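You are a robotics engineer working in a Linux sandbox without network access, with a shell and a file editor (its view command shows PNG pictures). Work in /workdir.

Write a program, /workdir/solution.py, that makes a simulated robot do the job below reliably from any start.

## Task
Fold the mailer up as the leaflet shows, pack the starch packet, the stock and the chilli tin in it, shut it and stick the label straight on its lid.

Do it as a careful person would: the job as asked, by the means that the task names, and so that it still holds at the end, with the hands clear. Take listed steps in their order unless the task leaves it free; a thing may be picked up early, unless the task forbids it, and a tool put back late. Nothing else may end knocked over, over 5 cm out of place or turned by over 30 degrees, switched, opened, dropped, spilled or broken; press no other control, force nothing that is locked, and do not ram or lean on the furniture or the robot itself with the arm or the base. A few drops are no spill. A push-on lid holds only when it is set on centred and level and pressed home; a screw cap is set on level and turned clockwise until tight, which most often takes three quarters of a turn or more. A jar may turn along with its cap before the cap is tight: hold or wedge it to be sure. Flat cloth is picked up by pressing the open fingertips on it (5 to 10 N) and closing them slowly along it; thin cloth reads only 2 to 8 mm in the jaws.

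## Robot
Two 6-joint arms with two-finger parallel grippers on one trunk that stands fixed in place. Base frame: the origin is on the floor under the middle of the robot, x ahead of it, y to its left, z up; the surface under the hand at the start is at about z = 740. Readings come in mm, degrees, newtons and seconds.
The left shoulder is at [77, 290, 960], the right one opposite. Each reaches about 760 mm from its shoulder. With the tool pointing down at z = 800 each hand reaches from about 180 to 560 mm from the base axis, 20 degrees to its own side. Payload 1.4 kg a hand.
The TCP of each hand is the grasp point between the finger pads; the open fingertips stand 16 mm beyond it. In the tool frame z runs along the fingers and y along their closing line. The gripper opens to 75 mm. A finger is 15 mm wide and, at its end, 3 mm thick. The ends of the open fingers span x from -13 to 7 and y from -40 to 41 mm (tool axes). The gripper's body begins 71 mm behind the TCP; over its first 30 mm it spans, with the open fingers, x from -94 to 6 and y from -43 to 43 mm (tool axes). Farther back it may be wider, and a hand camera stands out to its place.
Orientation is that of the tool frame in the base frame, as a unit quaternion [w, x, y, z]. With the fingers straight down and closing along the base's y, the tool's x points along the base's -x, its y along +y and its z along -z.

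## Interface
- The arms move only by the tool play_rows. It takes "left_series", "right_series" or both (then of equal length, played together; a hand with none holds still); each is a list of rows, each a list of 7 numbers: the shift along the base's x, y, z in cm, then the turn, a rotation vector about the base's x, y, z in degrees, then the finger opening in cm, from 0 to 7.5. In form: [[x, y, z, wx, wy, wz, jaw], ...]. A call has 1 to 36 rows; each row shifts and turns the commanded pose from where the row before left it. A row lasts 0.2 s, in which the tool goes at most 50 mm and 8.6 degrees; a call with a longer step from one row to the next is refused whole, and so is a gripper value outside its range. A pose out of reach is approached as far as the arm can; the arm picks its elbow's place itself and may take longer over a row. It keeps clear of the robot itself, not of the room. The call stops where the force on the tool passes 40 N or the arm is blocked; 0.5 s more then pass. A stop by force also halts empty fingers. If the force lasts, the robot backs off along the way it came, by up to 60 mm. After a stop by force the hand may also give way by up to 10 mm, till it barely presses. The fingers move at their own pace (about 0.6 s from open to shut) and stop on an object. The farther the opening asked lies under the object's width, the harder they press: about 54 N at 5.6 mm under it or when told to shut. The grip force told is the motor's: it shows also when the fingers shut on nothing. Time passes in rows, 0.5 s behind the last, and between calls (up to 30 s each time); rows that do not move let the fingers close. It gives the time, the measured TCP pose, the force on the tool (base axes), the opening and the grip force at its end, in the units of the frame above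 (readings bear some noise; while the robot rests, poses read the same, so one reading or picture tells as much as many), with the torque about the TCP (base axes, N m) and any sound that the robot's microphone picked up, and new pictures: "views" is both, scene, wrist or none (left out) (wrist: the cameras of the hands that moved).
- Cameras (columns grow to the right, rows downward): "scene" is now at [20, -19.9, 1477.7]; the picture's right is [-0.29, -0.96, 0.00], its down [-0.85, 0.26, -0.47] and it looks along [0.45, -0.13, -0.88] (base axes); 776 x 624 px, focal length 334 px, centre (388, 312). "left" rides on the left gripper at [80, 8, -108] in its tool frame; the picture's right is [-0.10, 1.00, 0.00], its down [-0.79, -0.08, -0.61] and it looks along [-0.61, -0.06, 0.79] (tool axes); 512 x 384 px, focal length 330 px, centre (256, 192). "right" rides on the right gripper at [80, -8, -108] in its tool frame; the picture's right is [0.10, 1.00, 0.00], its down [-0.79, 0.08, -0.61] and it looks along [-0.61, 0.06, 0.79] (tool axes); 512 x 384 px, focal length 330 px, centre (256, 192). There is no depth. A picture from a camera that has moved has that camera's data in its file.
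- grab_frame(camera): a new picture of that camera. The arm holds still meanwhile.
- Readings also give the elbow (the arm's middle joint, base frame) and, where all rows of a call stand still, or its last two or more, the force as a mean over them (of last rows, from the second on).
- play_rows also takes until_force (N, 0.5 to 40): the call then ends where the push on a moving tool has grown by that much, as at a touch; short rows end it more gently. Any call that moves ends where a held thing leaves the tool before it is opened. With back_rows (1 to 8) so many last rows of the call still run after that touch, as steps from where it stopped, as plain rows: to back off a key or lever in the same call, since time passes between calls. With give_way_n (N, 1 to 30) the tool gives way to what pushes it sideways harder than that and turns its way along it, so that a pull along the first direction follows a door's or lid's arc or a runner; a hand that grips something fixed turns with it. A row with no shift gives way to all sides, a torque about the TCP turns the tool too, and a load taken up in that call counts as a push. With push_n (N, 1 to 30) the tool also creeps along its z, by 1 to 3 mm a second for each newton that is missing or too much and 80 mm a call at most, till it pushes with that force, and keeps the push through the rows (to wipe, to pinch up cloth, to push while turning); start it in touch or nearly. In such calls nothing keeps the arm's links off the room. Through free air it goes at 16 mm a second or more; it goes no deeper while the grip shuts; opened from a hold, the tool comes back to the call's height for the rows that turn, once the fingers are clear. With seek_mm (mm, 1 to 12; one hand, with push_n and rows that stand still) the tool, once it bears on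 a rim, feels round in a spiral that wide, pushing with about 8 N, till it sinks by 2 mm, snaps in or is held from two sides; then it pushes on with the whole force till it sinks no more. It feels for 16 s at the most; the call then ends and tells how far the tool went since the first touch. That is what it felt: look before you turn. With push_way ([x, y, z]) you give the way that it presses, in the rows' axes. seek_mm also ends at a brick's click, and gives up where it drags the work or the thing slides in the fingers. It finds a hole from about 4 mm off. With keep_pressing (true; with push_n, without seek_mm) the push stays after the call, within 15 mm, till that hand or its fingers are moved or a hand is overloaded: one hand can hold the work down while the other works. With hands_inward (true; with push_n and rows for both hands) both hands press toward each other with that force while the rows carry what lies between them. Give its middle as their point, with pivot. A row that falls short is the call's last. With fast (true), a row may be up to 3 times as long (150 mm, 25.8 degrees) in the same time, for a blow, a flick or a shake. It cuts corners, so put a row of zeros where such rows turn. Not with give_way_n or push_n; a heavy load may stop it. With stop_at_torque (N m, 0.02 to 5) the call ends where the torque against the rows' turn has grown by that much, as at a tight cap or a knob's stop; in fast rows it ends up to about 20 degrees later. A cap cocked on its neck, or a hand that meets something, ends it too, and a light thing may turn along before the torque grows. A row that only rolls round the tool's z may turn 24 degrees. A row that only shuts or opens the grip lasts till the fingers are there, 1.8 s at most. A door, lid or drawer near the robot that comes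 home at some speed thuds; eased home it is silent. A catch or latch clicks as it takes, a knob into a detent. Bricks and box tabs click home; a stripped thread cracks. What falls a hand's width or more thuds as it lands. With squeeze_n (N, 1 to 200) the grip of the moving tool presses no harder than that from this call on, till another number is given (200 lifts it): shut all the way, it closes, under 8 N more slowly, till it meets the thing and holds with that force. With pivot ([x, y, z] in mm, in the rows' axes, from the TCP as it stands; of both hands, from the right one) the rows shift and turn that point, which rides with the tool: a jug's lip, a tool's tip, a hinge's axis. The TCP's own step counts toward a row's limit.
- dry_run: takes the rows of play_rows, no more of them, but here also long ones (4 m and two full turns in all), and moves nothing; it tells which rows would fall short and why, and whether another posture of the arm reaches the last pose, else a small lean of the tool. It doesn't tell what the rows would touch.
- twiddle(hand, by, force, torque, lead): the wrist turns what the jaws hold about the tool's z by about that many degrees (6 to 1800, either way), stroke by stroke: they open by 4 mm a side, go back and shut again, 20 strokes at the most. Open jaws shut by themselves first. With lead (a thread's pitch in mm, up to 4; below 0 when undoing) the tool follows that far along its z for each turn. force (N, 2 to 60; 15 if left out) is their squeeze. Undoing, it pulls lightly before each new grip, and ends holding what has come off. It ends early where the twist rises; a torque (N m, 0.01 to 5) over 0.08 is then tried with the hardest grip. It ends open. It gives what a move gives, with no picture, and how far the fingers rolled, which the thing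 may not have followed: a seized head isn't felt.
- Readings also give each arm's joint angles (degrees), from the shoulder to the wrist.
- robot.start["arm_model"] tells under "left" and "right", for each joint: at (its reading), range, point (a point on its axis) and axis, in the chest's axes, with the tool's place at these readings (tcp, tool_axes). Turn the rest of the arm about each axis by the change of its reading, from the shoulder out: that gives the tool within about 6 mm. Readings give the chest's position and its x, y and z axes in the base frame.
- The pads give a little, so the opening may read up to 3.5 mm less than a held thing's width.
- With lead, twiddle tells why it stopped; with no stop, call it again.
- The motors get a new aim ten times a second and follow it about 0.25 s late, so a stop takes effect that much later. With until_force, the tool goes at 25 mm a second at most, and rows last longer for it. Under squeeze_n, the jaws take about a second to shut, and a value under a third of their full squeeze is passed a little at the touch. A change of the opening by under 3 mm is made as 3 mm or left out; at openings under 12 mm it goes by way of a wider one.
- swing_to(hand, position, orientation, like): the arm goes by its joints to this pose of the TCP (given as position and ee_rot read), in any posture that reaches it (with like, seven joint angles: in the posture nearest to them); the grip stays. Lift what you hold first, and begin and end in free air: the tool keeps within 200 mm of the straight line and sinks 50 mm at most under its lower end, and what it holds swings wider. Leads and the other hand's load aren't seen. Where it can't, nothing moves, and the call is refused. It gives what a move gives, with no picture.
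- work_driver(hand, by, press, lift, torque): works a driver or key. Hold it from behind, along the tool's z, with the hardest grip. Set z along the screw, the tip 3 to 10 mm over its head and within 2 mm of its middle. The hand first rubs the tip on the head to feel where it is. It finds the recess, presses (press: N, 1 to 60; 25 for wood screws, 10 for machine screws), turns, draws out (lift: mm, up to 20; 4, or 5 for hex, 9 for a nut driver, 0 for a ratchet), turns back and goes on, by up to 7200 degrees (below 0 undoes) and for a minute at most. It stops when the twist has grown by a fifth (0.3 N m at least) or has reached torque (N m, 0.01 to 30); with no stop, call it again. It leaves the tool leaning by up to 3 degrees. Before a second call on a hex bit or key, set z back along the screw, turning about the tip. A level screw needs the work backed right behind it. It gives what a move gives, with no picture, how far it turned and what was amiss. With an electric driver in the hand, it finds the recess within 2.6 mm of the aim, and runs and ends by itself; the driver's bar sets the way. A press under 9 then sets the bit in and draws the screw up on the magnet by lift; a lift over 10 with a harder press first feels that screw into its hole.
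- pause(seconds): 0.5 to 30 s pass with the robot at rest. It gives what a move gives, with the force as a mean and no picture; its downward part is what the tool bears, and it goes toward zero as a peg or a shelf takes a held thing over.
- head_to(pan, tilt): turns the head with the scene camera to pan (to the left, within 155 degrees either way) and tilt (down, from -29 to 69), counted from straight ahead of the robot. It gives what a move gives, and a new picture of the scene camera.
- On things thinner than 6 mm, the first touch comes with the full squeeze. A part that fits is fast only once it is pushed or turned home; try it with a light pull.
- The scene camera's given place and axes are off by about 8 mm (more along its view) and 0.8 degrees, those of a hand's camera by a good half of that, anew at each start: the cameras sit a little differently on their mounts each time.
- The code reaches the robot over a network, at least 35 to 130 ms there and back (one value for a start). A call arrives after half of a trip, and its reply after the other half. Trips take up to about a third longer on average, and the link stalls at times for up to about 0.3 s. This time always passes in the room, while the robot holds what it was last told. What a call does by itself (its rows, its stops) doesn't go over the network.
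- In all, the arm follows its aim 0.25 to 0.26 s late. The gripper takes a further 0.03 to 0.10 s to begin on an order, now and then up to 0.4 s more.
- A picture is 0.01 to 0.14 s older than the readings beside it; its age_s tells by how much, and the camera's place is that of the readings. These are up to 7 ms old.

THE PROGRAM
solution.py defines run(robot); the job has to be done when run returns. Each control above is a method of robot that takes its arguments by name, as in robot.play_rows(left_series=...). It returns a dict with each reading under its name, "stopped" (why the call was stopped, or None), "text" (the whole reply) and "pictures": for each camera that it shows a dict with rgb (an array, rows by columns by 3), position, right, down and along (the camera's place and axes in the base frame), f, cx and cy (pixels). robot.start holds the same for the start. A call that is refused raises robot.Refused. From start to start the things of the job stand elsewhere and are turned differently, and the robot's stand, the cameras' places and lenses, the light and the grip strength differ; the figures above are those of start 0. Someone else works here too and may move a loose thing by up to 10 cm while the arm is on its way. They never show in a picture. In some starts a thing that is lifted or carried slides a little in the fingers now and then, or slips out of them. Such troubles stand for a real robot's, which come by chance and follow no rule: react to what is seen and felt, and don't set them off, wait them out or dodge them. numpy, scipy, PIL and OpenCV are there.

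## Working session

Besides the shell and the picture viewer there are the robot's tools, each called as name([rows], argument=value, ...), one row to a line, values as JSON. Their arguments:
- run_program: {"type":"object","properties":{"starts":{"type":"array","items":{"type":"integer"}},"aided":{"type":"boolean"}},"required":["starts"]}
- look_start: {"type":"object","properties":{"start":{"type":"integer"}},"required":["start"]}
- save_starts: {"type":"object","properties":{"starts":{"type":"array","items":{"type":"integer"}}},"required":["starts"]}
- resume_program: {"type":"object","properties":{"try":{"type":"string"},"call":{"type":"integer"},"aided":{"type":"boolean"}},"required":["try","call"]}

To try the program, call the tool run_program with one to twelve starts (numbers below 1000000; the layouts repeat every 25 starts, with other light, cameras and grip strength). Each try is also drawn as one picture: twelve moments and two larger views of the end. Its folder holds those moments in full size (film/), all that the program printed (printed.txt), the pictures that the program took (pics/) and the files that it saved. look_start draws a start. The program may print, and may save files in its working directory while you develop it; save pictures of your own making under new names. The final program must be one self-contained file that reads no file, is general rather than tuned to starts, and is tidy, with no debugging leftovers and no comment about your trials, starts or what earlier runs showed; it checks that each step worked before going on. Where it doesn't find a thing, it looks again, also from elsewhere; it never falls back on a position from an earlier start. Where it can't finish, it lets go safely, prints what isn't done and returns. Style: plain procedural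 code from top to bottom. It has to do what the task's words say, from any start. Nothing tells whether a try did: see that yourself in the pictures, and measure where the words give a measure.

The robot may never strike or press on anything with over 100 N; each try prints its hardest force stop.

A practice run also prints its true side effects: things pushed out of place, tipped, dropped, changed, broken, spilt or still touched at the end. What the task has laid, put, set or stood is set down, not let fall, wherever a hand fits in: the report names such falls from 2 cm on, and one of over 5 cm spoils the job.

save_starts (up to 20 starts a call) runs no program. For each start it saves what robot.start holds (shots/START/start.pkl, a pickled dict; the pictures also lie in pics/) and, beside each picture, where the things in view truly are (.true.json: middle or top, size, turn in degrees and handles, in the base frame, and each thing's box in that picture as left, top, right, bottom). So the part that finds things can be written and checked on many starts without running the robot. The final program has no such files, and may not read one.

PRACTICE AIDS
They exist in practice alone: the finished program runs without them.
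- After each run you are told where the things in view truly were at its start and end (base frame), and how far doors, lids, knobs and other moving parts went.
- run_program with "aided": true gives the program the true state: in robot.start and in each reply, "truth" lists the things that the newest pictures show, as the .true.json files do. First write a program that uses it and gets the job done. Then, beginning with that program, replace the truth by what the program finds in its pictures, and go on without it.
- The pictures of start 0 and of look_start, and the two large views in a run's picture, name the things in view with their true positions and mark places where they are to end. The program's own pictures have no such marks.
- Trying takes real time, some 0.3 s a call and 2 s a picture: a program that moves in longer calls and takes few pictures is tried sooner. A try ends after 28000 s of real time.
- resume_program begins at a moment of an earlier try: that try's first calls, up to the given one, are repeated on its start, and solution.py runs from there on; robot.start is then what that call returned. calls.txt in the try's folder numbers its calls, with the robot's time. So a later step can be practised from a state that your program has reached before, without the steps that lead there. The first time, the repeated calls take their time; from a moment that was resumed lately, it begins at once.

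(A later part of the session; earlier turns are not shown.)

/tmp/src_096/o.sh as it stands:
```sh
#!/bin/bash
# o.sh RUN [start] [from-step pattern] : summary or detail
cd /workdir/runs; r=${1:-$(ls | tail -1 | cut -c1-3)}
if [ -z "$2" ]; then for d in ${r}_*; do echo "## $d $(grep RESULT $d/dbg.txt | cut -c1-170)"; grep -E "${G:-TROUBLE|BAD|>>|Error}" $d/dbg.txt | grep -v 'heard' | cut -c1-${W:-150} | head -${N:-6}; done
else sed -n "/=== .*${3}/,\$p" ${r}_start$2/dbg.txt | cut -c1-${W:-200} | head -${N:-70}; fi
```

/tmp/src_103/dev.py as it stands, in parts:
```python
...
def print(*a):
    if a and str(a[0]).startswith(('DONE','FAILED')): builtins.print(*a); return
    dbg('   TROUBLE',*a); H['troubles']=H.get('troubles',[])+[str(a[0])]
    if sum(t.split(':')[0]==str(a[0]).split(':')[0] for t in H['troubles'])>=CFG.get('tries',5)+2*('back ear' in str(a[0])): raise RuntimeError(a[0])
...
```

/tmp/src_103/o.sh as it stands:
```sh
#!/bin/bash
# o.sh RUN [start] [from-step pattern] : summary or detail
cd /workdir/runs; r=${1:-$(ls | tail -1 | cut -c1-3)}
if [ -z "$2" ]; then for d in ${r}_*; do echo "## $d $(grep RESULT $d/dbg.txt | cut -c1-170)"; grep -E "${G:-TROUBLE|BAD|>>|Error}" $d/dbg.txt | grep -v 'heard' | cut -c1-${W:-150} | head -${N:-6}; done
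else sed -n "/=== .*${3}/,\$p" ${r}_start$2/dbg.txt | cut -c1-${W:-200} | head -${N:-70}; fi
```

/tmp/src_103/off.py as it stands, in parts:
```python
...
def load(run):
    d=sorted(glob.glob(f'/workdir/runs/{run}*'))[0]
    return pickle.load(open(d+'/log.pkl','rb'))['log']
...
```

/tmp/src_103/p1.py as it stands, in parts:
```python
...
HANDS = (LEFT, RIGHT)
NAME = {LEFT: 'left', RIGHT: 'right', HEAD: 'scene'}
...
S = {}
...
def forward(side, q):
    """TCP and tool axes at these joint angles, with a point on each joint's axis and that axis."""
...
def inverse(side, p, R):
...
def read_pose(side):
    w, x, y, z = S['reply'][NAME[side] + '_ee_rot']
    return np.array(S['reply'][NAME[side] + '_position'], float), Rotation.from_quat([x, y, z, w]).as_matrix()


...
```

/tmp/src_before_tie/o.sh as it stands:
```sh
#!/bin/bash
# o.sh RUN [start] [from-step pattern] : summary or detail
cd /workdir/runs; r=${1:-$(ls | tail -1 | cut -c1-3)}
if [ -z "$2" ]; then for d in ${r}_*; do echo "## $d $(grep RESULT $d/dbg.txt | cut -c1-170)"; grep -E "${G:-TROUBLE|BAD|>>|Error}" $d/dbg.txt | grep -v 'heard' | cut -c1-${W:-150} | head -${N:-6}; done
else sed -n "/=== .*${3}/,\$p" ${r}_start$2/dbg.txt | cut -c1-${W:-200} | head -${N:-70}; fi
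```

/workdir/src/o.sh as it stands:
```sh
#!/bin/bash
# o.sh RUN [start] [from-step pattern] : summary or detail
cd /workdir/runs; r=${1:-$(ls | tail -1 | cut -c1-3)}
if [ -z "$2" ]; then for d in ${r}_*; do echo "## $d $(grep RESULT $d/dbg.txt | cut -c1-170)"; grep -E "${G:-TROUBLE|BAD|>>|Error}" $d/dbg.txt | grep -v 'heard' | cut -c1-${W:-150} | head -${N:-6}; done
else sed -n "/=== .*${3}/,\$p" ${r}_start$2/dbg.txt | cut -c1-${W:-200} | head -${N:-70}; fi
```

```bash
cd /workdir && N=260 W=170 src/o.sh 104 405 "raise the front wall" | sed -E 's/ (sta|sto|chi)\[[^]]*\]//g' | sed -n 88,175p
```

```text
#149 raise_front_wall/reach_under_front_wall:947 L[-97 126 147]e[19 44 71]F[-1 2 0]w57 M[0 -2 -1]
   >> left hand out of reach, approached as far as the arm can row 1 (row 1: the arm would meet the other arm; short by 19.0 mm and 9.0 degrees)
   TROUBLE raise the front wall: a pose is out of reach
#150 recover/withdraw:791 L[-97 125 147]e[5 -2 -60]F[-1 2 0]w57 M[0 -2 -1]
   >> left hand out of reach, approached as far as the arm can row 4 (row 4: the arm would meet the other arm; short by 17.0 mm and 1.0 degrees)
#151 recover/withdraw:793 L[-97 125 147]e[0 0 -7]F[-2 2 1]w57 M[0 -2 -1]
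   >> left hand out of reach, approached as far as the arm can row 2 (row 2: the arm would meet the other arm; short by 11.0 mm and 1.0 degrees)
#152 recover/hold_on:750 R[19 -51 1]e[-4 -1 -2]F[-1 -1 27]w44 M[0 -2 -1]
#153 recover/look:662 L[-97 125 147]e[-42 -91 -33]F[0 2 0]w57 M[0 -2 -1] LO=4
   >> left hand out of reach, approached as far as the arm can row 1 (row 1: the arm would meet the other arm; short by 12.0 mm and 1.0 degrees)
#154 recover/look:662 L[-97 125 148]e[-42 -91 -32]F[-1 3 -1]w57 M[0 -2 -1]
   >> left hand out of reach, approached as far as the arm can row 1 (row 1: the arm would meet the other arm; short by 4.0 mm and 1.0 degrees)
#155 recover/look:662 L[-55 215 179]e[0 -1 -1]F[2 -1 0]w51 M[0 -2 -1]
   VISION BAD q=0.53 at [ 405. -121.    2.] err[-1.2  1.8  0.4] LFE+39 RFE+42 2.3s
=== fold the front ears: call 155 t=387.3
#156 hold_by_side_panel/hold_down:755 L[-27 183 25]e[0 0 0]F[0 1 0]w45 M[1 -2 0]
#157 hold_by_side_panel/hold_down:756 L[-27 183 6]e[0 0 3]F[0 0 3]w45 M[1 -2 0] LT=4 LI=4
#158 hold_down/hold:744 L[-28 185 0]e[-1 1 -3]F[1 -2 23]w45 M[1 -2 0] LO=-0 LT=1 LI=11
#159 fold_front_ears/fold_front_ear:1014 R[-49 -142 86]e[-1 -1 -3]F[-1 -2 1]w66 M[1 -2 0]
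#160 fold_front_ears/fold_front_ear:1015 R[-85 -150 59]e[-15 -2 15]F[-3 -5 14]w0.0 M[5 0 1] FW=80 RFE=-28
   TROUBLE fold the front ears: the fingers missed a front ear
#161 recover/withdraw:791 R[-87 -157 121]e[1 2 3]F[1 2 -2]w36 M[5 0 1]
#162 recover/withdraw:793 R[-87 -157 157]e[1 2 2]F[0 0 -1]w36 M[5 0 1]
#163 recover/hold_on:750 L[-29 185 -1]e[-1 3 -4]F[1 -2 21]w45 M[5 0 1]
#164 recover/look:662 R[-57 -213 181]e[0 1 1]F[-2 1 -1]w51 M[5 0 1]
   VISION BAD q=0.60 at [ 410. -121.    3.] err[-0.7 -0.8  0.5] LFE+126 LO+5 LI-11 1.9s
#165 fold_front_ears/fold_front_ear:1014 R[-73 -145 86]e[-1 -1 -1]F[-1 1 1]w67 M[1 1 0]
#166 fold_front_ears/fold_front_ear:1015 R[-79 -149 45]e[2 0 3]F[2 -2 0]w1.9 M[2 2 0] FW=85 RFE=-25
#167 fold_front_ears/fold_front_ear:1018 R[-56 -71 47]e[4 3 3]F[3 1 0]w1.9 M[2 2 0] FW=82 RFE=166
#168 fold_front_ears/fold_front_ear:1018 R[-56 -71 47]e[4 3 3]F[4 1 1]w1.9 M[2 2 0]
#169 fold_front_ears/fold_front_ear:1019 R[-23 -115 51]e[5 0 4]F[1 1 0]w1.9 M[2 2 0] RFE=85
#170 fold_front_ear/let_go:781 R[-24 -115 118]e[1 0 1]F[1 0 -2]w36 M[2 2 0]
#171 fold_front_ear/look:662 R[-50 -218 180]e[0 0 0]F[0 0 -2]w50 M[2 2 0]
   VISION BAD q=0.66 at [ 411. -120.    3.] err[-0.4 -0.4  0.7] LFE+127 LI-10 1.8s
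=== fold the left side wall: call 171 t=440.9
#172 crease_left_side/hold_wall:1080 R[-63 -71 111]e[2 0 1]F[0 0 2]w44 M[0 0 -1]
#173 crease_left_side/hold_wall:1081 R[-63 -72 41]e[1 0 -1]F[0 -2 1]w2.1 M[-1 0 -1] FW=86
#174 hold_wall/hold:744 R[-64 -71 40]e[0 0 -2]F[-2 -2 13]w2.1 M[-1 0 -1]
#175 release/let_go:781 L[-34 184 82]e[1 2 -1]F[0 1 -2]w45 M[-1 0 -1] LT=4 LI=3
#176 crease_left_side/release:800 L[-34 182 153]e[1 1 -1]F[0 1 -1]w45 M[-1 0 -1]
#177 crease_left_side/lift_side_panel:1109 L[-30 198 153]e[1 1 0]F[0 0 -1]w45 R[-64 -83 56]e[0 -1 -2]F[-2 3 5]w2.1 M[-1 -16 0]t31 LO=-12 LT=-4 LI=-4 RO=31
#178 crease_left_side/lift_side_panel:1110 L[23 317 123]e[-1 0 0]F[0 0 2]w64 M[-1 -17 0]t31 LT=-2
#179 crease_left_side/lift_side_panel:1112 L[23 235 119]e[0 2 -2]F[-2 2 2]w64 M[-1 -17 0]t31 LO=-2
#180 crease_left_side/lift_side_panel:1114 L[19 188 68]e[1 2 -2]F[-1 2 1]w64 R[-64 -71 40]e[0 0 -2]F[-1 -2 15]w2.1 M[-1 0 -1] LO=59 LT=5 LI=4 RO=14
#181 fold_side_wall/crease_left_side:1125 L[19 132 77]e[0 -3 1]F[-1 3 2]w64 M[-1 0 -1] LFE=-56 LO=87 LT=8 LI=7
#182 fold_side_wall/crease_left_side:1126 L[18 287 169]e[1 0 1]F[1 0 -2]w50 M[-1 0 -1] LT=1 LI=1
#183 crease_left_side/look:662 L[-51 214 180]e[1 0 0]F[-1 2 0]w50 M[-1 0 -1] LFE=-40
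   VISION BAD q=0.56 at [ 408. -118.    3.] err[-2.4  1.2  0.5] LFE+127 1.6s
#184 fold_side_wall/hold_back_wall:1043 L[-52 213 180]e[0 -1 0]F[-1 2 -1]w50 M[2 -1 0]
#185 hold_back_wall/pinch:773 L[68 113 87]e[0 1 0]F[3 -3 1]w36 M[2 -1 0] LO=40
#186 hold_back_wall/pinch:774 L[77 112 41]e[-4 -1 -2]F[-4 2 0]w1.9 M[2 -2 0]
#187 release/let_go:781 R[-69 -73 123]e[0 -2 1]F[1 -1 -1]w36 M[2 -1 0]
#188 hold_back_wall/release:800 R[-68 -73 156]e[1 -1 2]F[0 -1 -2]w36 M[2 -1 0]
#189 hold_back_wall/tilt_back_wall:904 L[57 110 43]e[-4 -2 -5]F[4 -5 0]w1.9 M[3 -1 0] BW=53
#190 hold_back_wall/pinch:773 R[58 -108 95]e[0 1 1]F[-4 0 1]w36 M[3 -1 0]
#191 hold_back_wall/pinch:774 R[63 -108 48]e[0 0 -1]F[0 1 2]w2.1 M[2 -1 0]
#192 hold_back_wall/carry:820 L[57 108 46]e[-3 1 -3]F[-1 0 0]w1.9 R[60 -111 48]e[1 2 -1]F[-1 1 0]w1.9 M[-9 -14 1]t1
#193 hold_back_wall/let_go:781 L[9 105 109]e[0 -2 -2]F[1 -2 0]w36 M[5 4 -1]
#194 fold_side_wall/hold_back_wall:1050 L[-59 210 180]e[-2 -1 0]F[0 0 0]w51 M[5 4 -1]
#195 hold_back_wall/tilt_back_wall:904 L[-68 209 180]e[-1 -1 0]F[1 -1 -1]w51 R[32 -110 36]e[-5 -2 -2]F[0 -2 7]w2.1 M[2 1 -4]t2 BW=92 RBE=88
#196 hold_back_wall/hold:744 R[28 -110 30]e[-8 -2 -8]F[1 0 15]w2.1 M[2 1 -4]
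#197 hold_back_wall/look:662 L[-68 209 180]e[-1 -1 0]F[0 0 -1]w51 M[2 1 -4]
   see q=0.69 at [ 397. -134.   -1.] err[-0.6  0.5  0.2]  0.7s
#198 fold_side_wall/ease_lid:1069 L[20 -1 234]e[2 3 -4]F[-1 4 0]w0.0 M[1 -1 0]
#199 fold_side_wall/ease_lid:1070 L[69 -7 240]e[0 -2 2]F[3 -5 0]w0.0 M[1 -1 0] LID=-8
#200 fold_side_wall/ease_lid:1071 L[-23 146 242]e[-1 -4 4]F[-2 1 -2]w0.0 M[1 -1 0]
#201 ease_lid/look:662 L[-51 212 183]e[0 -4 3]F[-1 -1 -1]w50 M[1 -1 0]
   see q=0.72 at [ 397. -135.   -0.] err[-0.1 -0.1  0.2]  0.7s
#202 fold_side_wall/roll_side_wall:1145 L[17 287 99]e[-2 0 0]F[-1 0 1]w40 M[0 0 0]
#203 fold_side_wall/roll_side_wall:1146 L[21 183 73]e[1 1 1]F[0 2 -3]w64 M[0 0 0] LO=64
#204 fold_side_wall/roll_side_wall:1149 L[21 128 73]e[1 3 -1]F[-1 6 3]w64 M[0 0 0] LO=85 LT=15 LI=14 LW=-3
#205 fold_side_wall/roll_side_wall:1151 L[20 118 69]e[1 7 -1]F[-4 6 9]w61 M[0 0 0] LO=87 LT=80.6
#206 fold_side_wall/roll_side_wall:1154 L[19 102 53]e[0 10 -8]F[-3 2 2]w65 M[0 0 0] LO=88 LT=88.9 LI=38
#207 fold_side_wall/roll_side_wall:1155 L[19 95 26]e[1 5 -1]F[-1 -1 2]w49 R[33 -110 31]e[-6 -1 -7]F[-1 -1 14]w2.1 M[0 1 -1] LFE=-53 LO=88 LT=87.6 LI=60
#208 fold_side_wall/latch_side_wall:1167 L[24 88 22]e[2 -6 9]F[-1 2 4]w49 M[2 1 -1] LI=58
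#209 fold_side_wall/latch_side_wall:1168 L[22 101 11]e[0 -1 -2]F[-2 -3 24]w34 M[2 1 -1] LFE=-58 LO=89 LT=97.5 LI=60.8
#210 fold_side_wall/latch_side_wall:1169 L[21 112 10]e[-1 2 -3]F[-2 0 27]w8.5/35 M[2 1 -1] LO=90 LT=69.9 LI=110.2
#211 fold_side_wall/latch_side_wall:1172 L[20 113 8]e[-1 3 -5]F[-4 0 27]w8.5/34 M[2 1 -1]
#212 fold_side_wall/latch_side_wall:1172 L[20 113 8]e[-1 3 -5]F[-3 0 27]w8.5/34 M[2 1 -1]
#213 fold_side_wall/latch_side_wall:1172 L[20 113 8]e[-2 3 -5]F[-3 0 27]w8.5/34 M[2 1 -1]
#214 fold_side_wall/latch_side_wall:1174 L[25 109 20]e[6 -1 7]F[0 1 2]w8.4/54 R[35 -110 36]e[1 -2 -2]F[0 1 0]w1.9 M[5 0 -1]t1 LFE=-65
   STOPPED stopped in row 32 (left hand): the held thing left the tool; the commanded pose is now the measured one
#215 fold_side_wall/latch_side_wall:1174 L[21 110 13]e[2 0 0]F[-4 2 22]w8.5/54 R[34 -110 31]e[-3 -1 -7]F[-3 -2 12]w1.9 M[3 1 -2] LT=71.3 LI=108.8
#216 fold_side_wall/latch_side_wall:1175 L[24 107 18]e[6 -3 2]F[0 1 4]w16 M[4 1 -2] LT=91.6 LI=87.8
   >> heard click, click
#217 latch_side_wall/let_go:781 L[-33 113 55]e[-8 5 -14]F[3 -2 -1]w39 R[31 -110 32]e[-3 -1 -7]F[-4 1 15]w1.9 M[4 1 -1] LFE=-62
#218 fold_side_wall:1200 L[-33 113 143]e[-8 5 -14]F[0 1 -1]w39 M[4 1 -1]
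#219 fold_side_wall/look:662 L[-66 217 167]e[-8 4 -13]F[-1 0 1]w48 M[4 1 -1]
```

```bash
cd /workdir && cat src/p4.py && cat src/p1.py
```

```text
# ---------------------------------------------------------------- keeping track of the mailer

NUDGE = {HEAD: [1.5, 1.5, 2.5, 0.15, 0.15, 0.15], LEFT: [1.5, 1.5, 1.5, 0.45, 0.45, 0.45], RIGHT: [1.5, 1.5, 1.5, 0.45, 0.45, 0.45]}


def slot(panel):
    return HINGES + M['keys'].index(panel)


def angle(panel):
    return S['mailer'][slot(panel)]


def scan_crease(views, x, mean, spread, entry):
    """x with the best angle for one crease."""
    trials = [x + (value - x[entry]) * np.eye(len(x))[entry] for value in mean[entry] + np.arange(-2.5, 2.51, 6 / spread[entry]) * spread[entry]]
    return max(trials, key=lambda trial: agreement(views, trial, 'broad') - 0.5 * ((trial[entry] - mean[entry]) / spread[entry]) ** 2)


def fit_mailer(views, start, shift, expect):
    """Fits the mailer from a place that is right to about shift; expect gives (angle, spread) for the creases that moved."""
    mean = np.r_[start[:2], TABLE, 0, 0, start[5:VIEWS], np.zeros(6 * len(views))]
    spread = np.concatenate([[shift, shift, 0.5, 0.4, 0.4, shift / 3], np.full(VIEWS - HINGES, 2.5), *[NUDGE[view['camera']] for view in views]])
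    spread[HINGES] = 1e-3
    fixed = {panel: (90, 1) for side in S['locked'] for panel in ['front', 'back', ('front ear', side), ('back ear', side)] + side_panels(side)}
    for panel, (value, width) in {**fixed, **expect}.items():
        mean[slot(panel)], spread[slot(panel)] = value, width
    x = best_fit(views, search(views, mean, np.minimum(spread, 20), 5000, 4), mean, spread)[0]
    for entry in HINGES + np.nonzero(spread[HINGES:VIEWS] > 9)[0]:
        x = scan_crease(views, x, mean, spread, entry)
    return refine(views, x, mean, spread, (2, 1.5, 1.2, 1))[0]


def observe(*outcomes, shift=6, in_hand=False):
    """Finds the mailer in the newest pictures, in the one of these outcomes that fits best. Returns how far it has moved."""
    views, outcomes = [edge_view(view) for view in fresh_views()], outcomes or [{}]

    def best(starts, shift):
        return max((fit_mailer(views, start, shift, expect) for start in starts for expect in outcomes), key=lambda x: agreement(views, x))

    x = best([S['mailer']], shift)
    if not in_hand and supported_share(views, x) < 0.58:
        centre = np.r_[S['mailer'][:6], x[HINGES:VIEWS], np.zeros(6 * len(views))]
        x = best([x] + sweep_table(views, centre, (126, 126), np.arange(-36, 37, 3), 2), 6)
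        require(supported_share(views, x) > 0.45, 'the mailer is not to be seen')
    moved = np.linalg.norm(x[:2] - S['mailer'][:2])
    S['mailer'] = x[:VIEWS]
    return moved


def has_label(side):
    return side == RIGHT and S['label'] is not None


def park(side):
    place = np.clip(place_of(S['mailer']), [340, -150, -20], [440, 150, 20])
    return pose(side, [-50, 215, 180], tool(0, 10, -90), 0 if has_label(side) else 50, frame=frame_at(place))


def look(*outcomes, shift=6):
    """Takes the hands that do not hold the mailer up to where their cameras see it, and finds it."""
    move({side: rise(side) + [park(side)] for side in HANDS if side not in S['holds']}, free=True, views='both')
    return observe(*outcomes, shift=shift)


def find_blank():
    """Finds the flat blank in the head's picture."""
    for tilt in (60, 52, 66):
        S['reply'] = S['robot'].head_to(pan=0, tilt=tilt)
        view = plain_view(HEAD)
        columns, rows = project(view, np.mgrid[320:600:8, -150:150:8, TABLE:TABLE + 1].reshape(3, -1).T).astype(int).T
        S['warm'][HEAD] = np.median(tones(view['rgb'])[1][rows, columns])
        views, spread = [edge_view(view)], np.r_[40, 40, 0.01, 0.01, 0.01, 8, np.full(VIEWS - HINGES, 0.01), HEAD_SPREAD]
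        guesses = sweep_table(views, np.r_[380, 0, TABLE, np.zeros(VIEWS + 3)], (140, 270), np.arange(-80, 81, 2.5), 4)
        x = max((refine(views, guess, guess, spread)[0] for guess in guesses), key=lambda x: agreement(views, x))
        if supported_share(views, x) > 0.55:
            S['mailer'] = x[:VIEWS]
            return view
    raise Trouble('the blank is not to be seen')


def calibrate(scene):
    """Shows the flat blank to each hand's camera from several sides to learn where the hands truly are."""
    sights, tips = [sight_blank(scene, HEAD_SPREAD)], {side: [] for side in HANDS}
    frame = np.array([np.clip(S['mailer'][0], 360, 410), np.clip(S['mailer'][1], -110, 110), TABLE]), np.eye(3)
    stations = [([0, 140, 170], tool(0, 10)), ([-40, 130, 115], tool(80, 8, -90)), ([0, 160, 135], spin(0, -50) @ tool(0, 22)),
                ([0, 160, 130], tool(-90, 45, -90)), ([-50, 175, 105], tool(-90, 35)), ([-20, 175, 110], tool(0, 15, -60))]
    for count, (point, R) in enumerate(stations):
        move({side: [pose(side, point, R, 75, frame=frame)] for side in HANDS}, rest=1, free=True, views='wrist')
        for view in fresh_views():
            S['warm'].setdefault(view['camera'], np.percentile(tones(view['rgb'])[1], 70))
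            sights.append(sight_blank(view, np.repeat([7, 2] if count else [13, 3], 3)))
            pixels = fingertips(view)
            if pixels is not None:
                tips[view['camera']].append((view, pixels))
        sights = [sight for sight in sights if sight]
        solve_errors(sights, tips)
    return all(sum(sight['view']['camera'] == side for sight in sights) >= 4 for side in HANDS)


def map_room(scene):
    """Distance to the nearest other thing for each 4 mm cell of the table; below zero inside one."""
    scene['position'], scene['axes'] = true_camera(scene, S['errors'][HEAD])
    cells = np.moveaxis(np.mgrid[0:1000:4, -700:700:4, TABLE:TABLE + 1][..., 0], 0, -1)
    taken = cv2.remap(foreign_mask(scene['rgb'], S['warm'][HEAD]), project(scene, cells).astype(np.float32), None, cv2.INTER_NEAREST)
    taken[:76] = 0
    S['room'] = 4 * (cv2.distanceTransform(1 - taken, cv2.DIST_L2, 5) - cv2.distanceTransform(taken, cv2.DIST_L2, 5))


def roomy_place(x, y, yaws, rear=320, left=270, right=270, nearest=320):
    """The place (x, y, yaw) near (x, y) where the mailer, reaching so far to the rear and the sides, is in reach and clear of other things."""
    def spots(u, v):
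        return places[:, :1] + c * u - s * v, places[:, 1:2] + s * u + c * v

    places = np.stack(np.meshgrid(np.arange(nearest, 460, 5), np.arange(-200, 201, 5), yaws), -1).reshape(-1, 3)
    c, s = cos_sin(places[:, 2:])
    xs, ys = spots(*np.clip(M['points'][M['cut']][::3, :2], [-270, -right], [rear, left]).T)
    clear = S['room'][(xs / 4).astype(int), ((ys + 700) / 4).astype(int)].min(1)
    xs, ys = spots(92, np.array([140, -140]))
    reach = np.hypot(xs - 60, ys - [300, -300]).max(1)
    cost = 10 * np.maximum(0, 20 - clear) ** 2 + 100 * np.maximum(0, 8 - clear) ** 2 + 3 * np.maximum(0, reach - 500) ** 2
    return places[(cost + (places[:, 0] - x) ** 2 + 0.6 * (places[:, 1] - y) ** 2 + 25 * places[:, 2] ** 2).argmin()].astype(float)


def survey():
    table = np.array([0, 0, TABLE]), np.eye(3)
    move({side: rise(side, 230) + [pose(side, [290, 395, 250], tool(0, 10), 75, frame=table)] for side in HANDS}, free=True)
    S['errors'] = all_errors(np.zeros(45))
    scene = find_blank()
    require(calibrate(scene), "the hands' cameras do not find the blank")
    require(look() < 6, 'the blank has been moved')
    map_room(scene)
"""Folds the mailer, packs it, shuts it and labels it.

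Lengths are in mm, angles in degrees, forces in N. The mailer's frame has its origin on the table under the middle
of the base, u toward the lid, v to the left and z up. Hand poses are written for the left hand in that frame and are
mirrored for the right one. An aim is (TCP, tool axes, jaw opening, force that the fingertips are to exert).
"""
import re
from contextlib import suppress

import cv2
import numpy as np
from scipy.optimize import least_squares
from scipy.spatial.transform import Rotation

LEFT, RIGHT, HEAD = 1, -1, 0
HANDS = (LEFT, RIGHT)
NAME = {LEFT: 'left', RIGHT: 'right', HEAD: 'scene'}
TABLE = 740.0
UP = np.array([0.0, 0, 1])
NO_PUSH = np.zeros(3)
S = {}


class Trouble(Exception):
    """A step did not go as planned."""


def require(condition, complaint):
    if not condition:
        raise Trouble(complaint)


# ---------------------------------------------------------------- arms

DOWN = np.diag([-1.0, 1.0, -1.0])
MIRROR = np.diag([1.0, -1.0, 1.0])
TIP, PALM = np.array([2.0, 0, 16]), np.array([6.0, 0, -71])
LINKS = np.array([[20.1, 0, 0], [0, 0, 263.8], [-60.1, 0, 244.9], [0, 0, 73.8], [0, 0, 0], [43.9, 0, 166.3]])
LOWEST = np.array([-146.0, -86, 40, -88, 4, -118])  # with a straighter elbow the arm shakes
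HIGHEST = np.array([171.0, 116, 173, 86, 176, 118])
STIFFNESS = np.array([80.0, 72, 65, 13, 13, 10])  # N m per radian
DEAD_BAND = np.array([0.18, 0.62, 0.4, 0.25, 0.3, 0.3])


def cos_sin(degrees):
    return np.cos(np.radians(degrees)), np.sin(np.radians(degrees))


def turn(vector):
    return Rotation.from_rotvec(vector, degrees=True).as_matrix()


def turn_of(R):
    return Rotation.from_matrix(R).as_rotvec(degrees=True)


def spin(axis, degrees):
    c, s = cos_sin(degrees)
    i, j = (axis + 1) % 3, (axis + 2) % 3
    R = np.eye(3)
    R[i, i], R[i, j], R[j, i], R[j, j] = c, -s, s, c
    return R


def forward(side, q):
    """TCP and tool axes at these joint angles, with a point on each joint's axis and that axis."""
    p, R, points, axes = np.array([60.0, side * 300, 959.8]), np.eye(3), [], []
    for angle, axis, sign, link in zip(q - [0, 0, 0, 0, 90, 0], (2, 1, 1, 1, 0, 2), (-side, 1, 1, 1, -side, -side), LINKS):
        points.append(p)
        axes.append(sign * R[:, axis])
        R = R @ spin(axis, sign * angle)
        p = p + R @ link
    return p, R, np.array(points), np.array(axes)


def inverse(side, p, R):
    wrist = p - R @ LINKS[5] - [60, side * 300, 959.8]
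    heading = np.degrees(np.arctan2(wrist[1], wrist[0]))
    local = spin(2, -heading) @ R
    pitch = np.degrees(np.arctan2(local[0, 2], local[2, 2])) % 360
    swing = np.degrees(np.arcsin(np.clip(local[1, 2], -1, 1)))
    rest = spin(0, swing) @ spin(1, -pitch) @ local
    roll = np.degrees(np.arctan2(rest[1, 0], rest[0, 0]))
    c, s = cos_sin(pitch)
    out, up = np.hypot(wrist[0], wrist[1]) - 20.1 - 73.8 * s, wrist[2] - 73.8 * c
    upper, lower = 263.8, np.hypot(60.1, 244.9)
    bend = np.arccos(np.clip((out ** 2 + up ** 2 - upper ** 2 - lower ** 2) / (2 * upper * lower), -1, 1))
    shoulder = np.degrees(np.arctan2(out, up) - np.arctan2(lower * np.sin(bend), upper + lower * np.cos(bend)))
    elbow = np.degrees(bend + np.arctan2(60.1, 244.9))
    return np.array([-side * heading, shoulder, elbow, pitch - shoulder - elbow, 90 + side * swing, -side * roll])


def read_pose(side):
    w, x, y, z = S['reply'][NAME[side] + '_ee_rot']
    return np.array(S['reply'][NAME[side] + '_position'], float), Rotation.from_quat([x, y, z, w]).as_matrix()


def opening(side):
    return S['reply'][NAME[side] + '_width']


def true_pose(side, q, errors):
    """Where a hand is at these joint readings, given the errors of the joints (6), the camera's mount (6) and the shoulder's place (3)."""
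    p, R = forward(side, q + errors[:6])[:2]
    return p + errors[12:], R


def joints_for(side, aim):
    """The joint readings at which the hand is truly at the aim."""
    return inverse(side, aim[0] - S['errors'][side][12:], aim[1]) - S['errors'][side][:6]


def measured(side):
    return true_pose(side, inverse(side, *read_pose(side)), S['errors'][side])


def leeway(side, aim):
    """Degrees left to the nearest joint limit."""
    q = joints_for(side, aim)
    return min((q - LOWEST).min(), (HIGHEST - q).min())


def within_reach(side, aim, offset=TIP, margin=1):
    """The aim, leaned forward about its fingertip as far as elbow and wrist need it."""
    R, tip, axis = aim[1], aim[0] + aim[1] @ offset, mailer_frame()[1][:, 1]
    for _ in range(30):
        q = joints_for(side, (tip - R @ offset, R))
        excess = max(LOWEST[2] + 2 * margin - q[2], q[3] + margin - HIGHEST[3])
        if excess <= 0:
            break
        R = turn(-min(2, 0.3 + excess / 3) * axis) @ R
    return tip - R @ offset, R, *aim[2:]


def tip_error(side):
    (p, R), aim = measured(side), S['aim'][side]
    return p + R @ TIP - aim[0] - aim[1] @ TIP


def rebase(side, jaw):
    S['command'][side] = read_pose(side)
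    S['aim'][side] = (*measured(side), jaw, NO_PUSH)
    S['lead'][side] = np.zeros(6)


def trim(side):
    """In free air, takes what the hand lacks of its aim into the next command."""
    (p, R), wanted, command = read_pose(side), forward(side, np.clip(joints_for(side, S['aim'][side]), LOWEST, HIGHEST)), S['command'][side]
    S['command'][side] = command[0] + p - wanted[0], R @ wanted[1].T @ command[1]


def between(start, aims, speed):
    dense = []
    for aim in aims:
        (p, R, jaw, push), rotation = start, turn_of(aim[1] @ start[1].T)
        count = np.ceil(max(np.linalg.norm(aim[0] - p) / speed, np.linalg.norm(rotation) / min(7.0, 1 + speed / 2),
                            np.linalg.norm(aim[3] - push) / max(2.0, speed / 5), 1e-3))
        for share in np.arange(1, count + 1) / count:
            dense.append((p + share * (aim[0] - p), turn(share * rotation) @ R, jaw + share * (aim[2] - jaw), push + share * (aim[3] - push)))
        start = aim
    return dense


def row_to(side, aim, contact):
    """The next row; it leads the soft joints by their dead band and by what the push bends them."""
    aim = within_reach(side, aim)
    q = joints_for(side, aim)
    S['lead'][side] = np.clip(S['lead'][side] + 2 * (q - joints_for(side, S['aim'][side])), -DEAD_BAND, DEAD_BAND)
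    p, R, points, axes = forward(side, q)
    torque = np.cross(axes, (p + R @ contact - points) / 1000) @ aim[3]
    p, R = forward(side, np.clip(q + S['lead'][side] + np.degrees(torque / STIFFNESS), LOWEST, HIGHEST))[:2]
    shift, rotation = p - S['command'][side][0], turn_of(R @ S['command'][side][1].T)
    shift, rotation = shift / max(1, np.linalg.norm(shift) / 49), rotation / max(1, np.linalg.norm(rotation) / 8.5)
    S['command'][side] = S['command'][side][0] + shift, turn(rotation) @ S['command'][side][1]
    S['aim'][side] = aim
    return [*map(float, shift / 10), *map(float, rotation), float(np.clip(aim[2] / 10, 0, 7.5))]


def move(paths, speed=35, rest=0, free=False, views='none', contact=TIP, **options):
    """Moves the hands through their lists of aims at so many mm a row. free: they end in free air."""
    dense = {side: between(S['aim'][side], aims, speed) for side, aims in paths.items()}
    done, count, short_rows = 0, max(map(len, dense.values())) + rest, 0
    while done < count:
        batch, commands, rows = range(done, min(count, done + 36)), [dict(S['command'])], {side: [] for side in dense}
        for i in batch:
            for side, aims in dense.items():
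                rows[side].append(row_to(side, aims[min(i, len(aims) - 1)], contact))
            commands.append(dict(S['command']))
        reply = S['reply'] = S['robot'].play_rows(**{NAME[side] + '_series': rows[side] for side in rows}, **options, views=views if batch.stop == count else 'none')
        S['clicks'] += str(reply.get('heard')).count('click')
        done, stopped = batch.stop, reply['stopped'] or ''
        short = {side: text for side in HANDS for key, text in reply.items() if key.startswith(NAME[side] + ' hand out of reach')}
        if 'left the tool' in stopped:  # card also jumps in the jaws; the callers check what they hold
            done = batch.start + int(re.search(r'\d+', stopped).group())
            count = max(count, done + 2)
            for side in HANDS:
                S['command'][side] = read_pose(side)
                dense.setdefault(side, [S['aim'][side]])
        elif stopped or short:
            row, lack = (float(re.search(pattern, ' '.join(short.values()) + ' row 0 by 99').group(1)) for pattern in (r'row (\d+)', r'by (\d+)'))
            done, S['command'], short_rows = batch.start + int(row), commands[int(row)], short_rows + 1
            if stopped or lack > 15 or short_rows > 4:
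                for side in HANDS if stopped else short:
                    rebase(side, 0 if S['aim'][side][2] == 0 and reply[NAME[side] + '_finger_force'] > 5 else opening(side))
                raise Trouble(stopped or 'a pose is out of reach')
            count = max(count, done + (views != 'none' and not reply['pictures']))  # a row that falls a little short only ends the call
            for side in short:
                S['command'][side] = commands[int(row) - 1][side] if S['aim'][side][3].any() else read_pose(side)
    for side in paths if free else ():
        trim(side)


def tool(yaw=0, lean=0, toward=0):
    """Fingers down, turned by yaw, their tips then leaning out toward a heading."""
    return spin(2, toward) @ spin(1, -lean) @ spin(2, yaw - toward) @ DOWN


def mailer_frame():
    return np.array([*S['mailer'][:2], TABLE]), spin(2, S['mailer'][5])


def pose(side, point, R, jaw, finger=0, push=NO_PUSH, frame=None):
    """The aim that puts a fingertip (finger 1 or -1; 0: midway) at the point."""
    origin, axes = frame or mailer_frame()
    flip = MIRROR if side == RIGHT else np.eye(3)
    R, tip, offset = axes @ flip @ R @ flip, origin + axes @ flip @ point, TIP + [0, side * finger * jaw / 2, 0]
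    return within_reach(side, (tip - R @ offset, R, jaw, axes @ flip @ push), offset, 4)


def pressing(aim, force):
    return (*aim[:3], -force * UP)


def backed(aim, distance, jaw=None):
    return aim[0] - distance * aim[1][:, 2], aim[1], aim[2] if jaw is None else jaw, NO_PUSH


def raised(aim, height):
    return aim[0] + height * UP, aim[1], aim[2], NO_PUSH


def swung(aim, point, vector, force=0):
    """The aim turned about a point; point and rotation vector are in the mailer's frame."""
    origin, axes = mailer_frame()
    centre, R = origin + axes @ point, turn(axes @ vector)
    return centre + R @ (aim[0] - centre), R @ aim[1], aim[2], -force * UP


def rise(side, height=130):
    aim = S['aim'][side]
    return [raised(aim, 0), raised(aim, max(0, TABLE + height - aim[0][2]))]
```

```bash
cd /workdir && ls; ls tries 2>/dev/null | tail -3; cat src/o.sh; cat src/dev.py | head -150; cat src/build.py
```

```text
dev
newerr.pkl
pics
runs
shots
solution.py
src
start0
#!/bin/bash
# o.sh RUN [start] [from-step pattern] : summary or detail
cd /workdir/runs; r=${1:-$(ls | tail -1 | cut -c1-3)}
if [ -z "$2" ]; then for d in ${r}_*; do echo "## $d $(grep RESULT $d/dbg.txt | cut -c1-170)"; grep -E "${G:-TROUBLE|BAD|>>|Error}" $d/dbg.txt | grep -v 'heard' | cut -c1-${W:-150} | head -${N:-6}; done
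else sed -n "/=== .*${3}/,\$p" ${r}_start$2/dbg.txt | cut -c1-${W:-200} | head -${N:-70}; fi


# ======== dev harness
import os, sys, pickle, copy, glob, builtins, traceback, time
cv2.setNumThreads(1)
np.set_printoptions(precision=1, suppress=True, linewidth=220)
H=dict(n=0,log=[],truth={},seen=[],gauge=None,last={})
TN={'front':'front wall','back':'back wall','lid':'lid','tuck':'tuck flap','outer':'outer wall','top':'wall top','inner':'inner wall','wing':'lid wing'}
def tname(k): return 'mailer '+(TN[k] if isinstance(k,str) else NAME[k[1]]+' '+TN.get(k[0],k[0])) if k!='base' else None
def short(k): return {'front':'FW','back':'BW','lid':'LID','tuck':'TK'}[k] if isinstance(k,str) else NAME[k[1]][0].upper()+{'front ear':'FE','back ear':'BE','outer':'O','top':'T','inner':'I','wing':'W'}[k[0]]
def dbg(*a):
    with open('dbg.txt','a') as f: builtins.print(*a,file=f)
def print(*a):
    if a and str(a[0]).startswith(('DONE','FAILED')): builtins.print(*a); return
    dbg('   TROUBLE',*a); H['troubles']=H.get('troubles',[])+[str(a[0])]
    if sum(t.split(':')[0]==str(a[0]).split(':')[0] for t in H['troubles'])>=CFG.get('tries',5)+2*('back ear' in str(a[0])): raise RuntimeError(a[0])
def snap(): return {k:(v if k=='room' else copy.deepcopy(v)) for k,v in S.items() if k not in('robot','reply')}
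def to_gauge(p,yaw):
    t,e=H['gauge']; d=spin(2,e[2]-t[2])@[p[0]-t[0],p[1]-t[1],0]; return np.array([e[0]+d[0],e[1]+d[1],yaw+e[2]-t[2]])
def true_place():
    m=H['truth']['mailer']; return to_gauge(m['centre'],m['yaw']+90)
def true_angles(): return {k:H['truth'][tname(k)]['now'] for k in M['keys'][1:] if tname(k) in H['truth']}
def status():
    s=''
    if not S['mailer'][0]: return s
    o,A=frame_at(true_place()) if H['gauge'] is not None else mailer_frame()
    for side in HANDS:
        p,R=measured(side); n=NAME[side]; t=A.T@(p+R@TIP-o); e=A.T@tip_error(side)
        q=f"{n[0].upper()}{t.round().astype(int)}e{e.round().astype(int)}F{np.round(S['reply'][n+'_wrist_force']).astype(int)}w{opening(side):.{int(opening(side)<12)}f}{'/%.0f'%S['reply'][n+'_finger_force'] if 5<opening(side)<12 else ''} "
        if side not in H['last'] or np.abs(np.r_[t,opening(side)]-H['last'][side]).max()>2.5 or n+'_series' in H['args']: s+=q; H['last'][side]=np.r_[t,opening(side)]
    if H['gauge'] is not None:
        m=H['truth']['mailer']; s+=f"M{(true_place()-place_of(S['mailer'])).round().astype(int)}"+(f"t{m['tilt']} " if m['tilt'] else ' ')
        for k,v in true_angles().items():
            if abs(v-H['last'].get(k,0))>(0.4 if k[0] in('top','inner','outer') and v>50 else 2.5): s+=f"{short(k)}={v:.{int(k[0] in('top','inner') and v>60)}f} "; H['last'][k]=v
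        for n in ('starch packet','stock','chilli tin','label'):
            if n in H['seen']:
                t=H['truth'][n]; g=to_gauge(t['centre'],t['yaw']+90); c=np.r_[A.T@(np.r_[g[:2],t['centre'][2]]-o),g[2]-true_place()[2],t['tilt']]
                w=np.r_[t['centre'],t['yaw'],t['tilt']]
                if np.abs(w-H['last'].setdefault(n,w)).max()>2: s+=f"{n[:3]}{c.round().astype(int)} "; H['last'][n]=w
    return ' '.join(s.replace('[ ','[').split()).replace('[ ','[')
class Wrap:
    def __init__(s,r): s.r=r; s.start=r.start; s.Refused=r.Refused
    def __getattr__(s,n):
        f=getattr(s.r,n)
        def g(**k):
            fr=[x for x in traceback.extract_stack()[:-1] if x.name not in('move','<lambda>','run','g','attempt')]; where='/'.join(x.name for x in fr[-2:] if x.filename==fr[-1].filename)+f':{fr[-1].lineno}'
            if n=='play_rows' and k.get('views')=='none' and any(w in where for w in CFG.get('pics',())): k['views']=CFG.get('pic_kind','wrist')
            r=f(**k); H['n']+=1; H['args']=k
            for t in r.get('truth',[]): H['truth'][t['name']]=t
            H['seen']=[t['name'] for t in r.get('truth',[])]
            H['log'].append({'n':H['n'],'r':dict(r),'call':n,'where':where,'aim':copy.deepcopy(S['aim'])}); S['reply']=r
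            dbg(f"#{H['n']} {where} {status()}")
            if r.get('stopped'): dbg("   STOPPED",r['stopped'])
            for key in r:
                if key not in('stopped','text','time','truth','pictures') and not key.startswith(('left_','right_','chest','head','stop')) and 'joints allow' not in key: dbg("   >>",key,r[key])
            return r
        return g
marks=[]
def mark(name): marks.append(dict(step=name,time=S['reply']['time'],S=snap(),H=copy.deepcopy({k:H[k] for k in('n','truth','gauge')})))
real_move=move
def move(*a,**k):
    if not marks or marks[-1]['time']!=S['reply']['time']: mark(marks[-1]['step'] if marks else '')
    return real_move(*a,**k)
real_observe=observe
def observe(*a,**k):
    before=snap(); t0=time.process_time(); q=real_observe(*a,**k); e=H['log'][-1]; e['observe']=dict(S=before,a=a,k=k,x=S['mailer'].copy())
    qq=supported_share([edge_view(v) for v in fresh_views()],np.r_[S['mailer'],np.zeros(6*len(fresh_views()))])
    if H['gauge'] is None: dbg(f'   see q={qq:.2f}',place_of(S['mailer'])); return q
    d=place_of(S['mailer'])-true_place(); T=true_angles(); bad={k:angle(k)-v for k,v in T.items() if abs(angle(k)-v)>5 and tname(k) in H['seen']}
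    e['observe'].update(place=true_place(),angles={k:v for k,v in T.items() if tname(k) in H['seen']},tilt=H['truth']['mailer']['tilt'])
    wrong=(np.abs(d)>[6,6,2.5]).any() or any(abs(v)>12 for v in bad.values())
    dbg(f"   {'VISION BAD' if wrong else 'see'} q={qq:.2f} at {place_of(S['mailer']).round()} err{d} "+' '.join(f'{short(k)}{v:+.0f}' for k,v in bad.items())+f' {time.process_time()-t0:.1f}s')
    if wrong and CFG.get('override',True):
        S['mailer'][[0,1,5]]=true_place()
        for k in bad: S['mailer'][slot(k)]=T[k]
    return q
def run(robot):
    w=Wrap(robot); begin(w); first=([n for n,*_ in STEPS]+['end']).index(CFG.get('first',STEPS[0][0]))
    for t in robot.start.get('truth',[]): H['truth'][t['name']]=t
    if robot.start['time']>0:
        start=os.getcwd().split('_start')[-1]; found=None
        for f in sorted(glob.glob(f'/workdir/runs/*_start{start}/marks.pkl'),reverse=True):
            found=found or next((m for m in pickle.load(open(f,'rb'))[::-1] if abs(m['time']-robot.start['time'])<.06),None)
        S.update(found['S']); H.update(found['H']); first=([n for n,*_ in STEPS]+['end']).index(CFG.get('first',found['step'])); w.start=robot.start
        for k,v in found['S'].items(): S[k]=v
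    result='DONE'; name=''
    try:
        if 'pre' in CFG: name='pre'; dbg('=== pre'); exec(CFG['pre'],globals())
        for name,step,loose in STEPS[first:]:
            mark(name)
            if name==CFG.get('until'): break
            dbg(f"=== {name}: call {H['n']} t={S['reply']['time']}"); require(attempt(name,step,loose),'gave up')
            if name=='find the blank' and 'mailer' in H['truth']:
                m=H['truth']['mailer']; H['gauge']=np.array([*m['centre'][:2],m['yaw']+90]),place_of(S['mailer']); dbg('   gauge',H['gauge'][1]-H['gauge'][0],S['errors'][1],S['errors'][2])
        mark(name if name==CFG.get('until') else 'end')
    except Exception as e:
        result=f'FAILED {name}: {e!r}'; dbg(traceback.format_exc() if not isinstance(e,(Trouble,RuntimeError)) else '')
        try: w.play_rows(left_series=[[0]*6+[S['aim'][1][2]/10]],right_series=[[0]*6+[S['aim'][-1][2]/10]],views='both')
        except Exception: pass
    finally:
        dbg('RESULT',result); print(result)
        pickle.dump({'log':H['log'],'gauge':H['gauge'],'S':snap()},open('log.pkl','wb')); pickle.dump(marks,open('marks.pkl','wb'))
import sys,glob
s=''.join(open(f).read() for f in sorted(glob.glob('/workdir/src/p[0-9]*.py')))
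args=['pre='+repr(open('/tmp/pre.py').read()) if a=='pre' else a for a in sys.argv[1:]]
if args!=['final']: s+=open('/workdir/src/dev.py').read()+'CFG=dict('+','.join(args)+')\n'
open('/workdir/solution.py','w').write(s); compile(s,'solution.py','exec'); print(len(s.splitlines()),'lines')
```

```bash
cd /workdir && cat > /tmp/j.py <<'EOF'
import sys,pickle,numpy as np
src=open('/workdir/src/p1.py').read(); exec(src)
np.set_printoptions(precision=0,suppress=True,linewidth=200)
L=pickle.load(open(f'/workdir/runs/{sys.argv[1]}/log.pkl','rb'))['log']
for n in map(int,sys.argv[2:]):
    e=[x for x in L if x['n']==n][0]; r=e['r']; print(n,e['where'])
    for side in HANDS:
        S['reply']=r; p,R=read_pose(side); q=inverse(side,p,R); pts=forward(side,q)[2]
        print('  ',NAME[side],'tcp',p,'z',R[:,2].round(2)*100,'x',R[:,0]*100,'q',q,'elbow',pts[2],'w4',pts[3],'w5',pts[4])
EOF
python3 /tmp/j.py 104_start405 112 113 114 115 118 124 129; ls runs/104_start405 runs/104_start405/film; ls runs/104_start405/pics | head -60
```

```text
112 raise_front_wall:995
   left tcp [293. -62. 862.] z [ 70.   1. -72.] x [ -7. 100.  -5.] q [ 74.  38.  93.  35. 132. -17.] elbow [ 112.  126. 1168.] w4 [ 175.  -90. 1055.] w5 [ 181. -108.  984.]
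   right tcp [ 438. -179.  757.] z [   4.   -3. -100.] x [-99.  -9.  -4.] q [17. 49. 87. 42. 92. 12.] elbow [ 269. -234. 1133.] w4 [ 473. -171.  999.] w5 [ 475. -170.  925.]
113 raise_front_wall/look:662
   left tcp [309. -24. 888.] z [ 51.   8. -85.] x [-48.  85. -21.] q [ 64.  33.  87.  50. 120.   4.] elbow [ 132.  154. 1182.] w4 [ 239.  -63. 1111.] w5 [ 244.  -75. 1039.]
   right tcp [ 438. -179.  757.] z [   4.   -3. -100.] x [-99.  -9.  -4.] q [17. 49. 87. 42. 92. 12.] elbow [ 269. -234. 1133.] w4 [ 473. -171.  999.] w5 [ 475. -170.  925.]
114 raise_front_wall/look:662
   left tcp [309. -24. 888.] z [ 51.   8. -85.] x [-48.  85. -21.] q [ 64.  33.  87.  50. 120.   4.] elbow [ 132.  154. 1182.] w4 [ 239.  -63. 1111.] w5 [ 244.  -75. 1039.]
   right tcp [ 438. -179.  757.] z [   4.   -3. -100.] x [-99.  -9.  -4.] q [17. 49. 87. 42. 92. 12.] elbow [ 269. -234. 1133.] w4 [ 473. -171.  999.] w5 [ 475. -170.  925.]
115 recover/withdraw:791
   left tcp [309. -25. 890.] z [ 51.   8. -86.] x [-48.  85. -21.] q [ 64.  32.  87.  50. 120.   4.] elbow [ 131.  155. 1182.] w4 [ 239.  -63. 1114.] w5 [ 245.  -75. 1042.]
   right tcp [ 438. -179.  757.] z [   4.   -3. -100.] x [-99.  -9.  -4.] q [17. 49. 87. 42. 92. 12.] elbow [ 269. -234. 1133.] w4 [ 473. -171.  999.] w5 [ 475. -170.  925.]
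118 recover/look:662
   left tcp [351.  81. 945.] z [  5. -22. -97.] x [-100.   -9.   -3.] q [29. 20. 90. 61. 80. 35.] elbow [ 156.  247. 1208.] w4 [ 376.  127. 1181.] w5 [ 386.  122. 1108.]
   right tcp [ 439. -178.  758.] z [   4.   -3. -100.] x [-99.  -9.  -4.] q [18. 49. 86. 43. 92. 12.] elbow [ 269. -234. 1132.] w4 [ 474. -169. 1000.] w5 [ 476. -169.  926.]
124 raise_front_wall/reach_under_front_wall:947
   left tcp [303. -14. 907.] z [  9.  -7. -99.] x [-59.  80. -11.] q [53. 33. 78. 63. 92. -0.] elbow [ 158.  170. 1182.] w4 [ 308.  -30. 1151.] w5 [ 313.  -37. 1078.]
   right tcp [ 434. -177.  757.] z [   4.   -3. -100.] x [-99. -10.  -4.] q [18. 48. 88. 42. 93. 12.] elbow [ 266. -233. 1136.] w4 [ 468. -168.  999.] w5 [ 470. -167.  925.]
129 recover/look:662
   left tcp [302. -15. 908.] z [  9.  -7. -99.] x [-59.  80. -11.] q [53. 33. 78. 63. 92. -1.] elbow [ 158.  170. 1182.] w4 [ 308.  -31. 1152.] w5 [ 313.  -38. 1078.]
   right tcp [ 434. -177.  757.] z [   4.   -3. -100.] x [-99. -10.  -4.] q [18. 48. 88. 42. 93. 12.] elbow [ 266. -233. 1136.] w4 [ 468. -168.  999.] w5 [ 470. -167.  925.]
runs/104_start405:
calls.txt
dbg.txt
film
film.png
log.pkl
marks.pkl
pics
printed.txt
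solution.py

runs/104_start405/film:
00_0s.png
01_95s.png
02_235s.png
03_357s.png
04_441s.png
05_581s.png
06_699s.png
07_771s.png
08_845s.png
09_896s.png
10_934s.png
11_1002s.png
000_left.json
000_left.png
000_right.json
000_right.png
000_scene.json
000_scene.png
002_scene.json
002_scene.png
003_left.json
003_left.png
003_right.json
003_right.png
005_left.json
005_left.png
005_right.json
005_right.png
007_left.json
007_left.png
007_right.json
007_right.png
009_left.json
009_left.png
009_right.json
009_right.png
011_left.json
011_left.png
011_right.json
011_right.png
013_left.json
013_left.png
013_right.json
013_right.png
015_left.json
015_left.png
015_right.json
015_right.png
015_scene.json
015_scene.png
024_left.json
024_left.png
024_right.json
024_right.png
024_scene.json
024_scene.png
033_left.json
033_left.png
033_right.json
033_right.png
033_scene.json
033_scene.png
041_left.json
041_left.png
041_right.json
041_right.png
041_scene.json
041_scene.png
049_left.json
049_left.png
049_right.json
049_right.png
```

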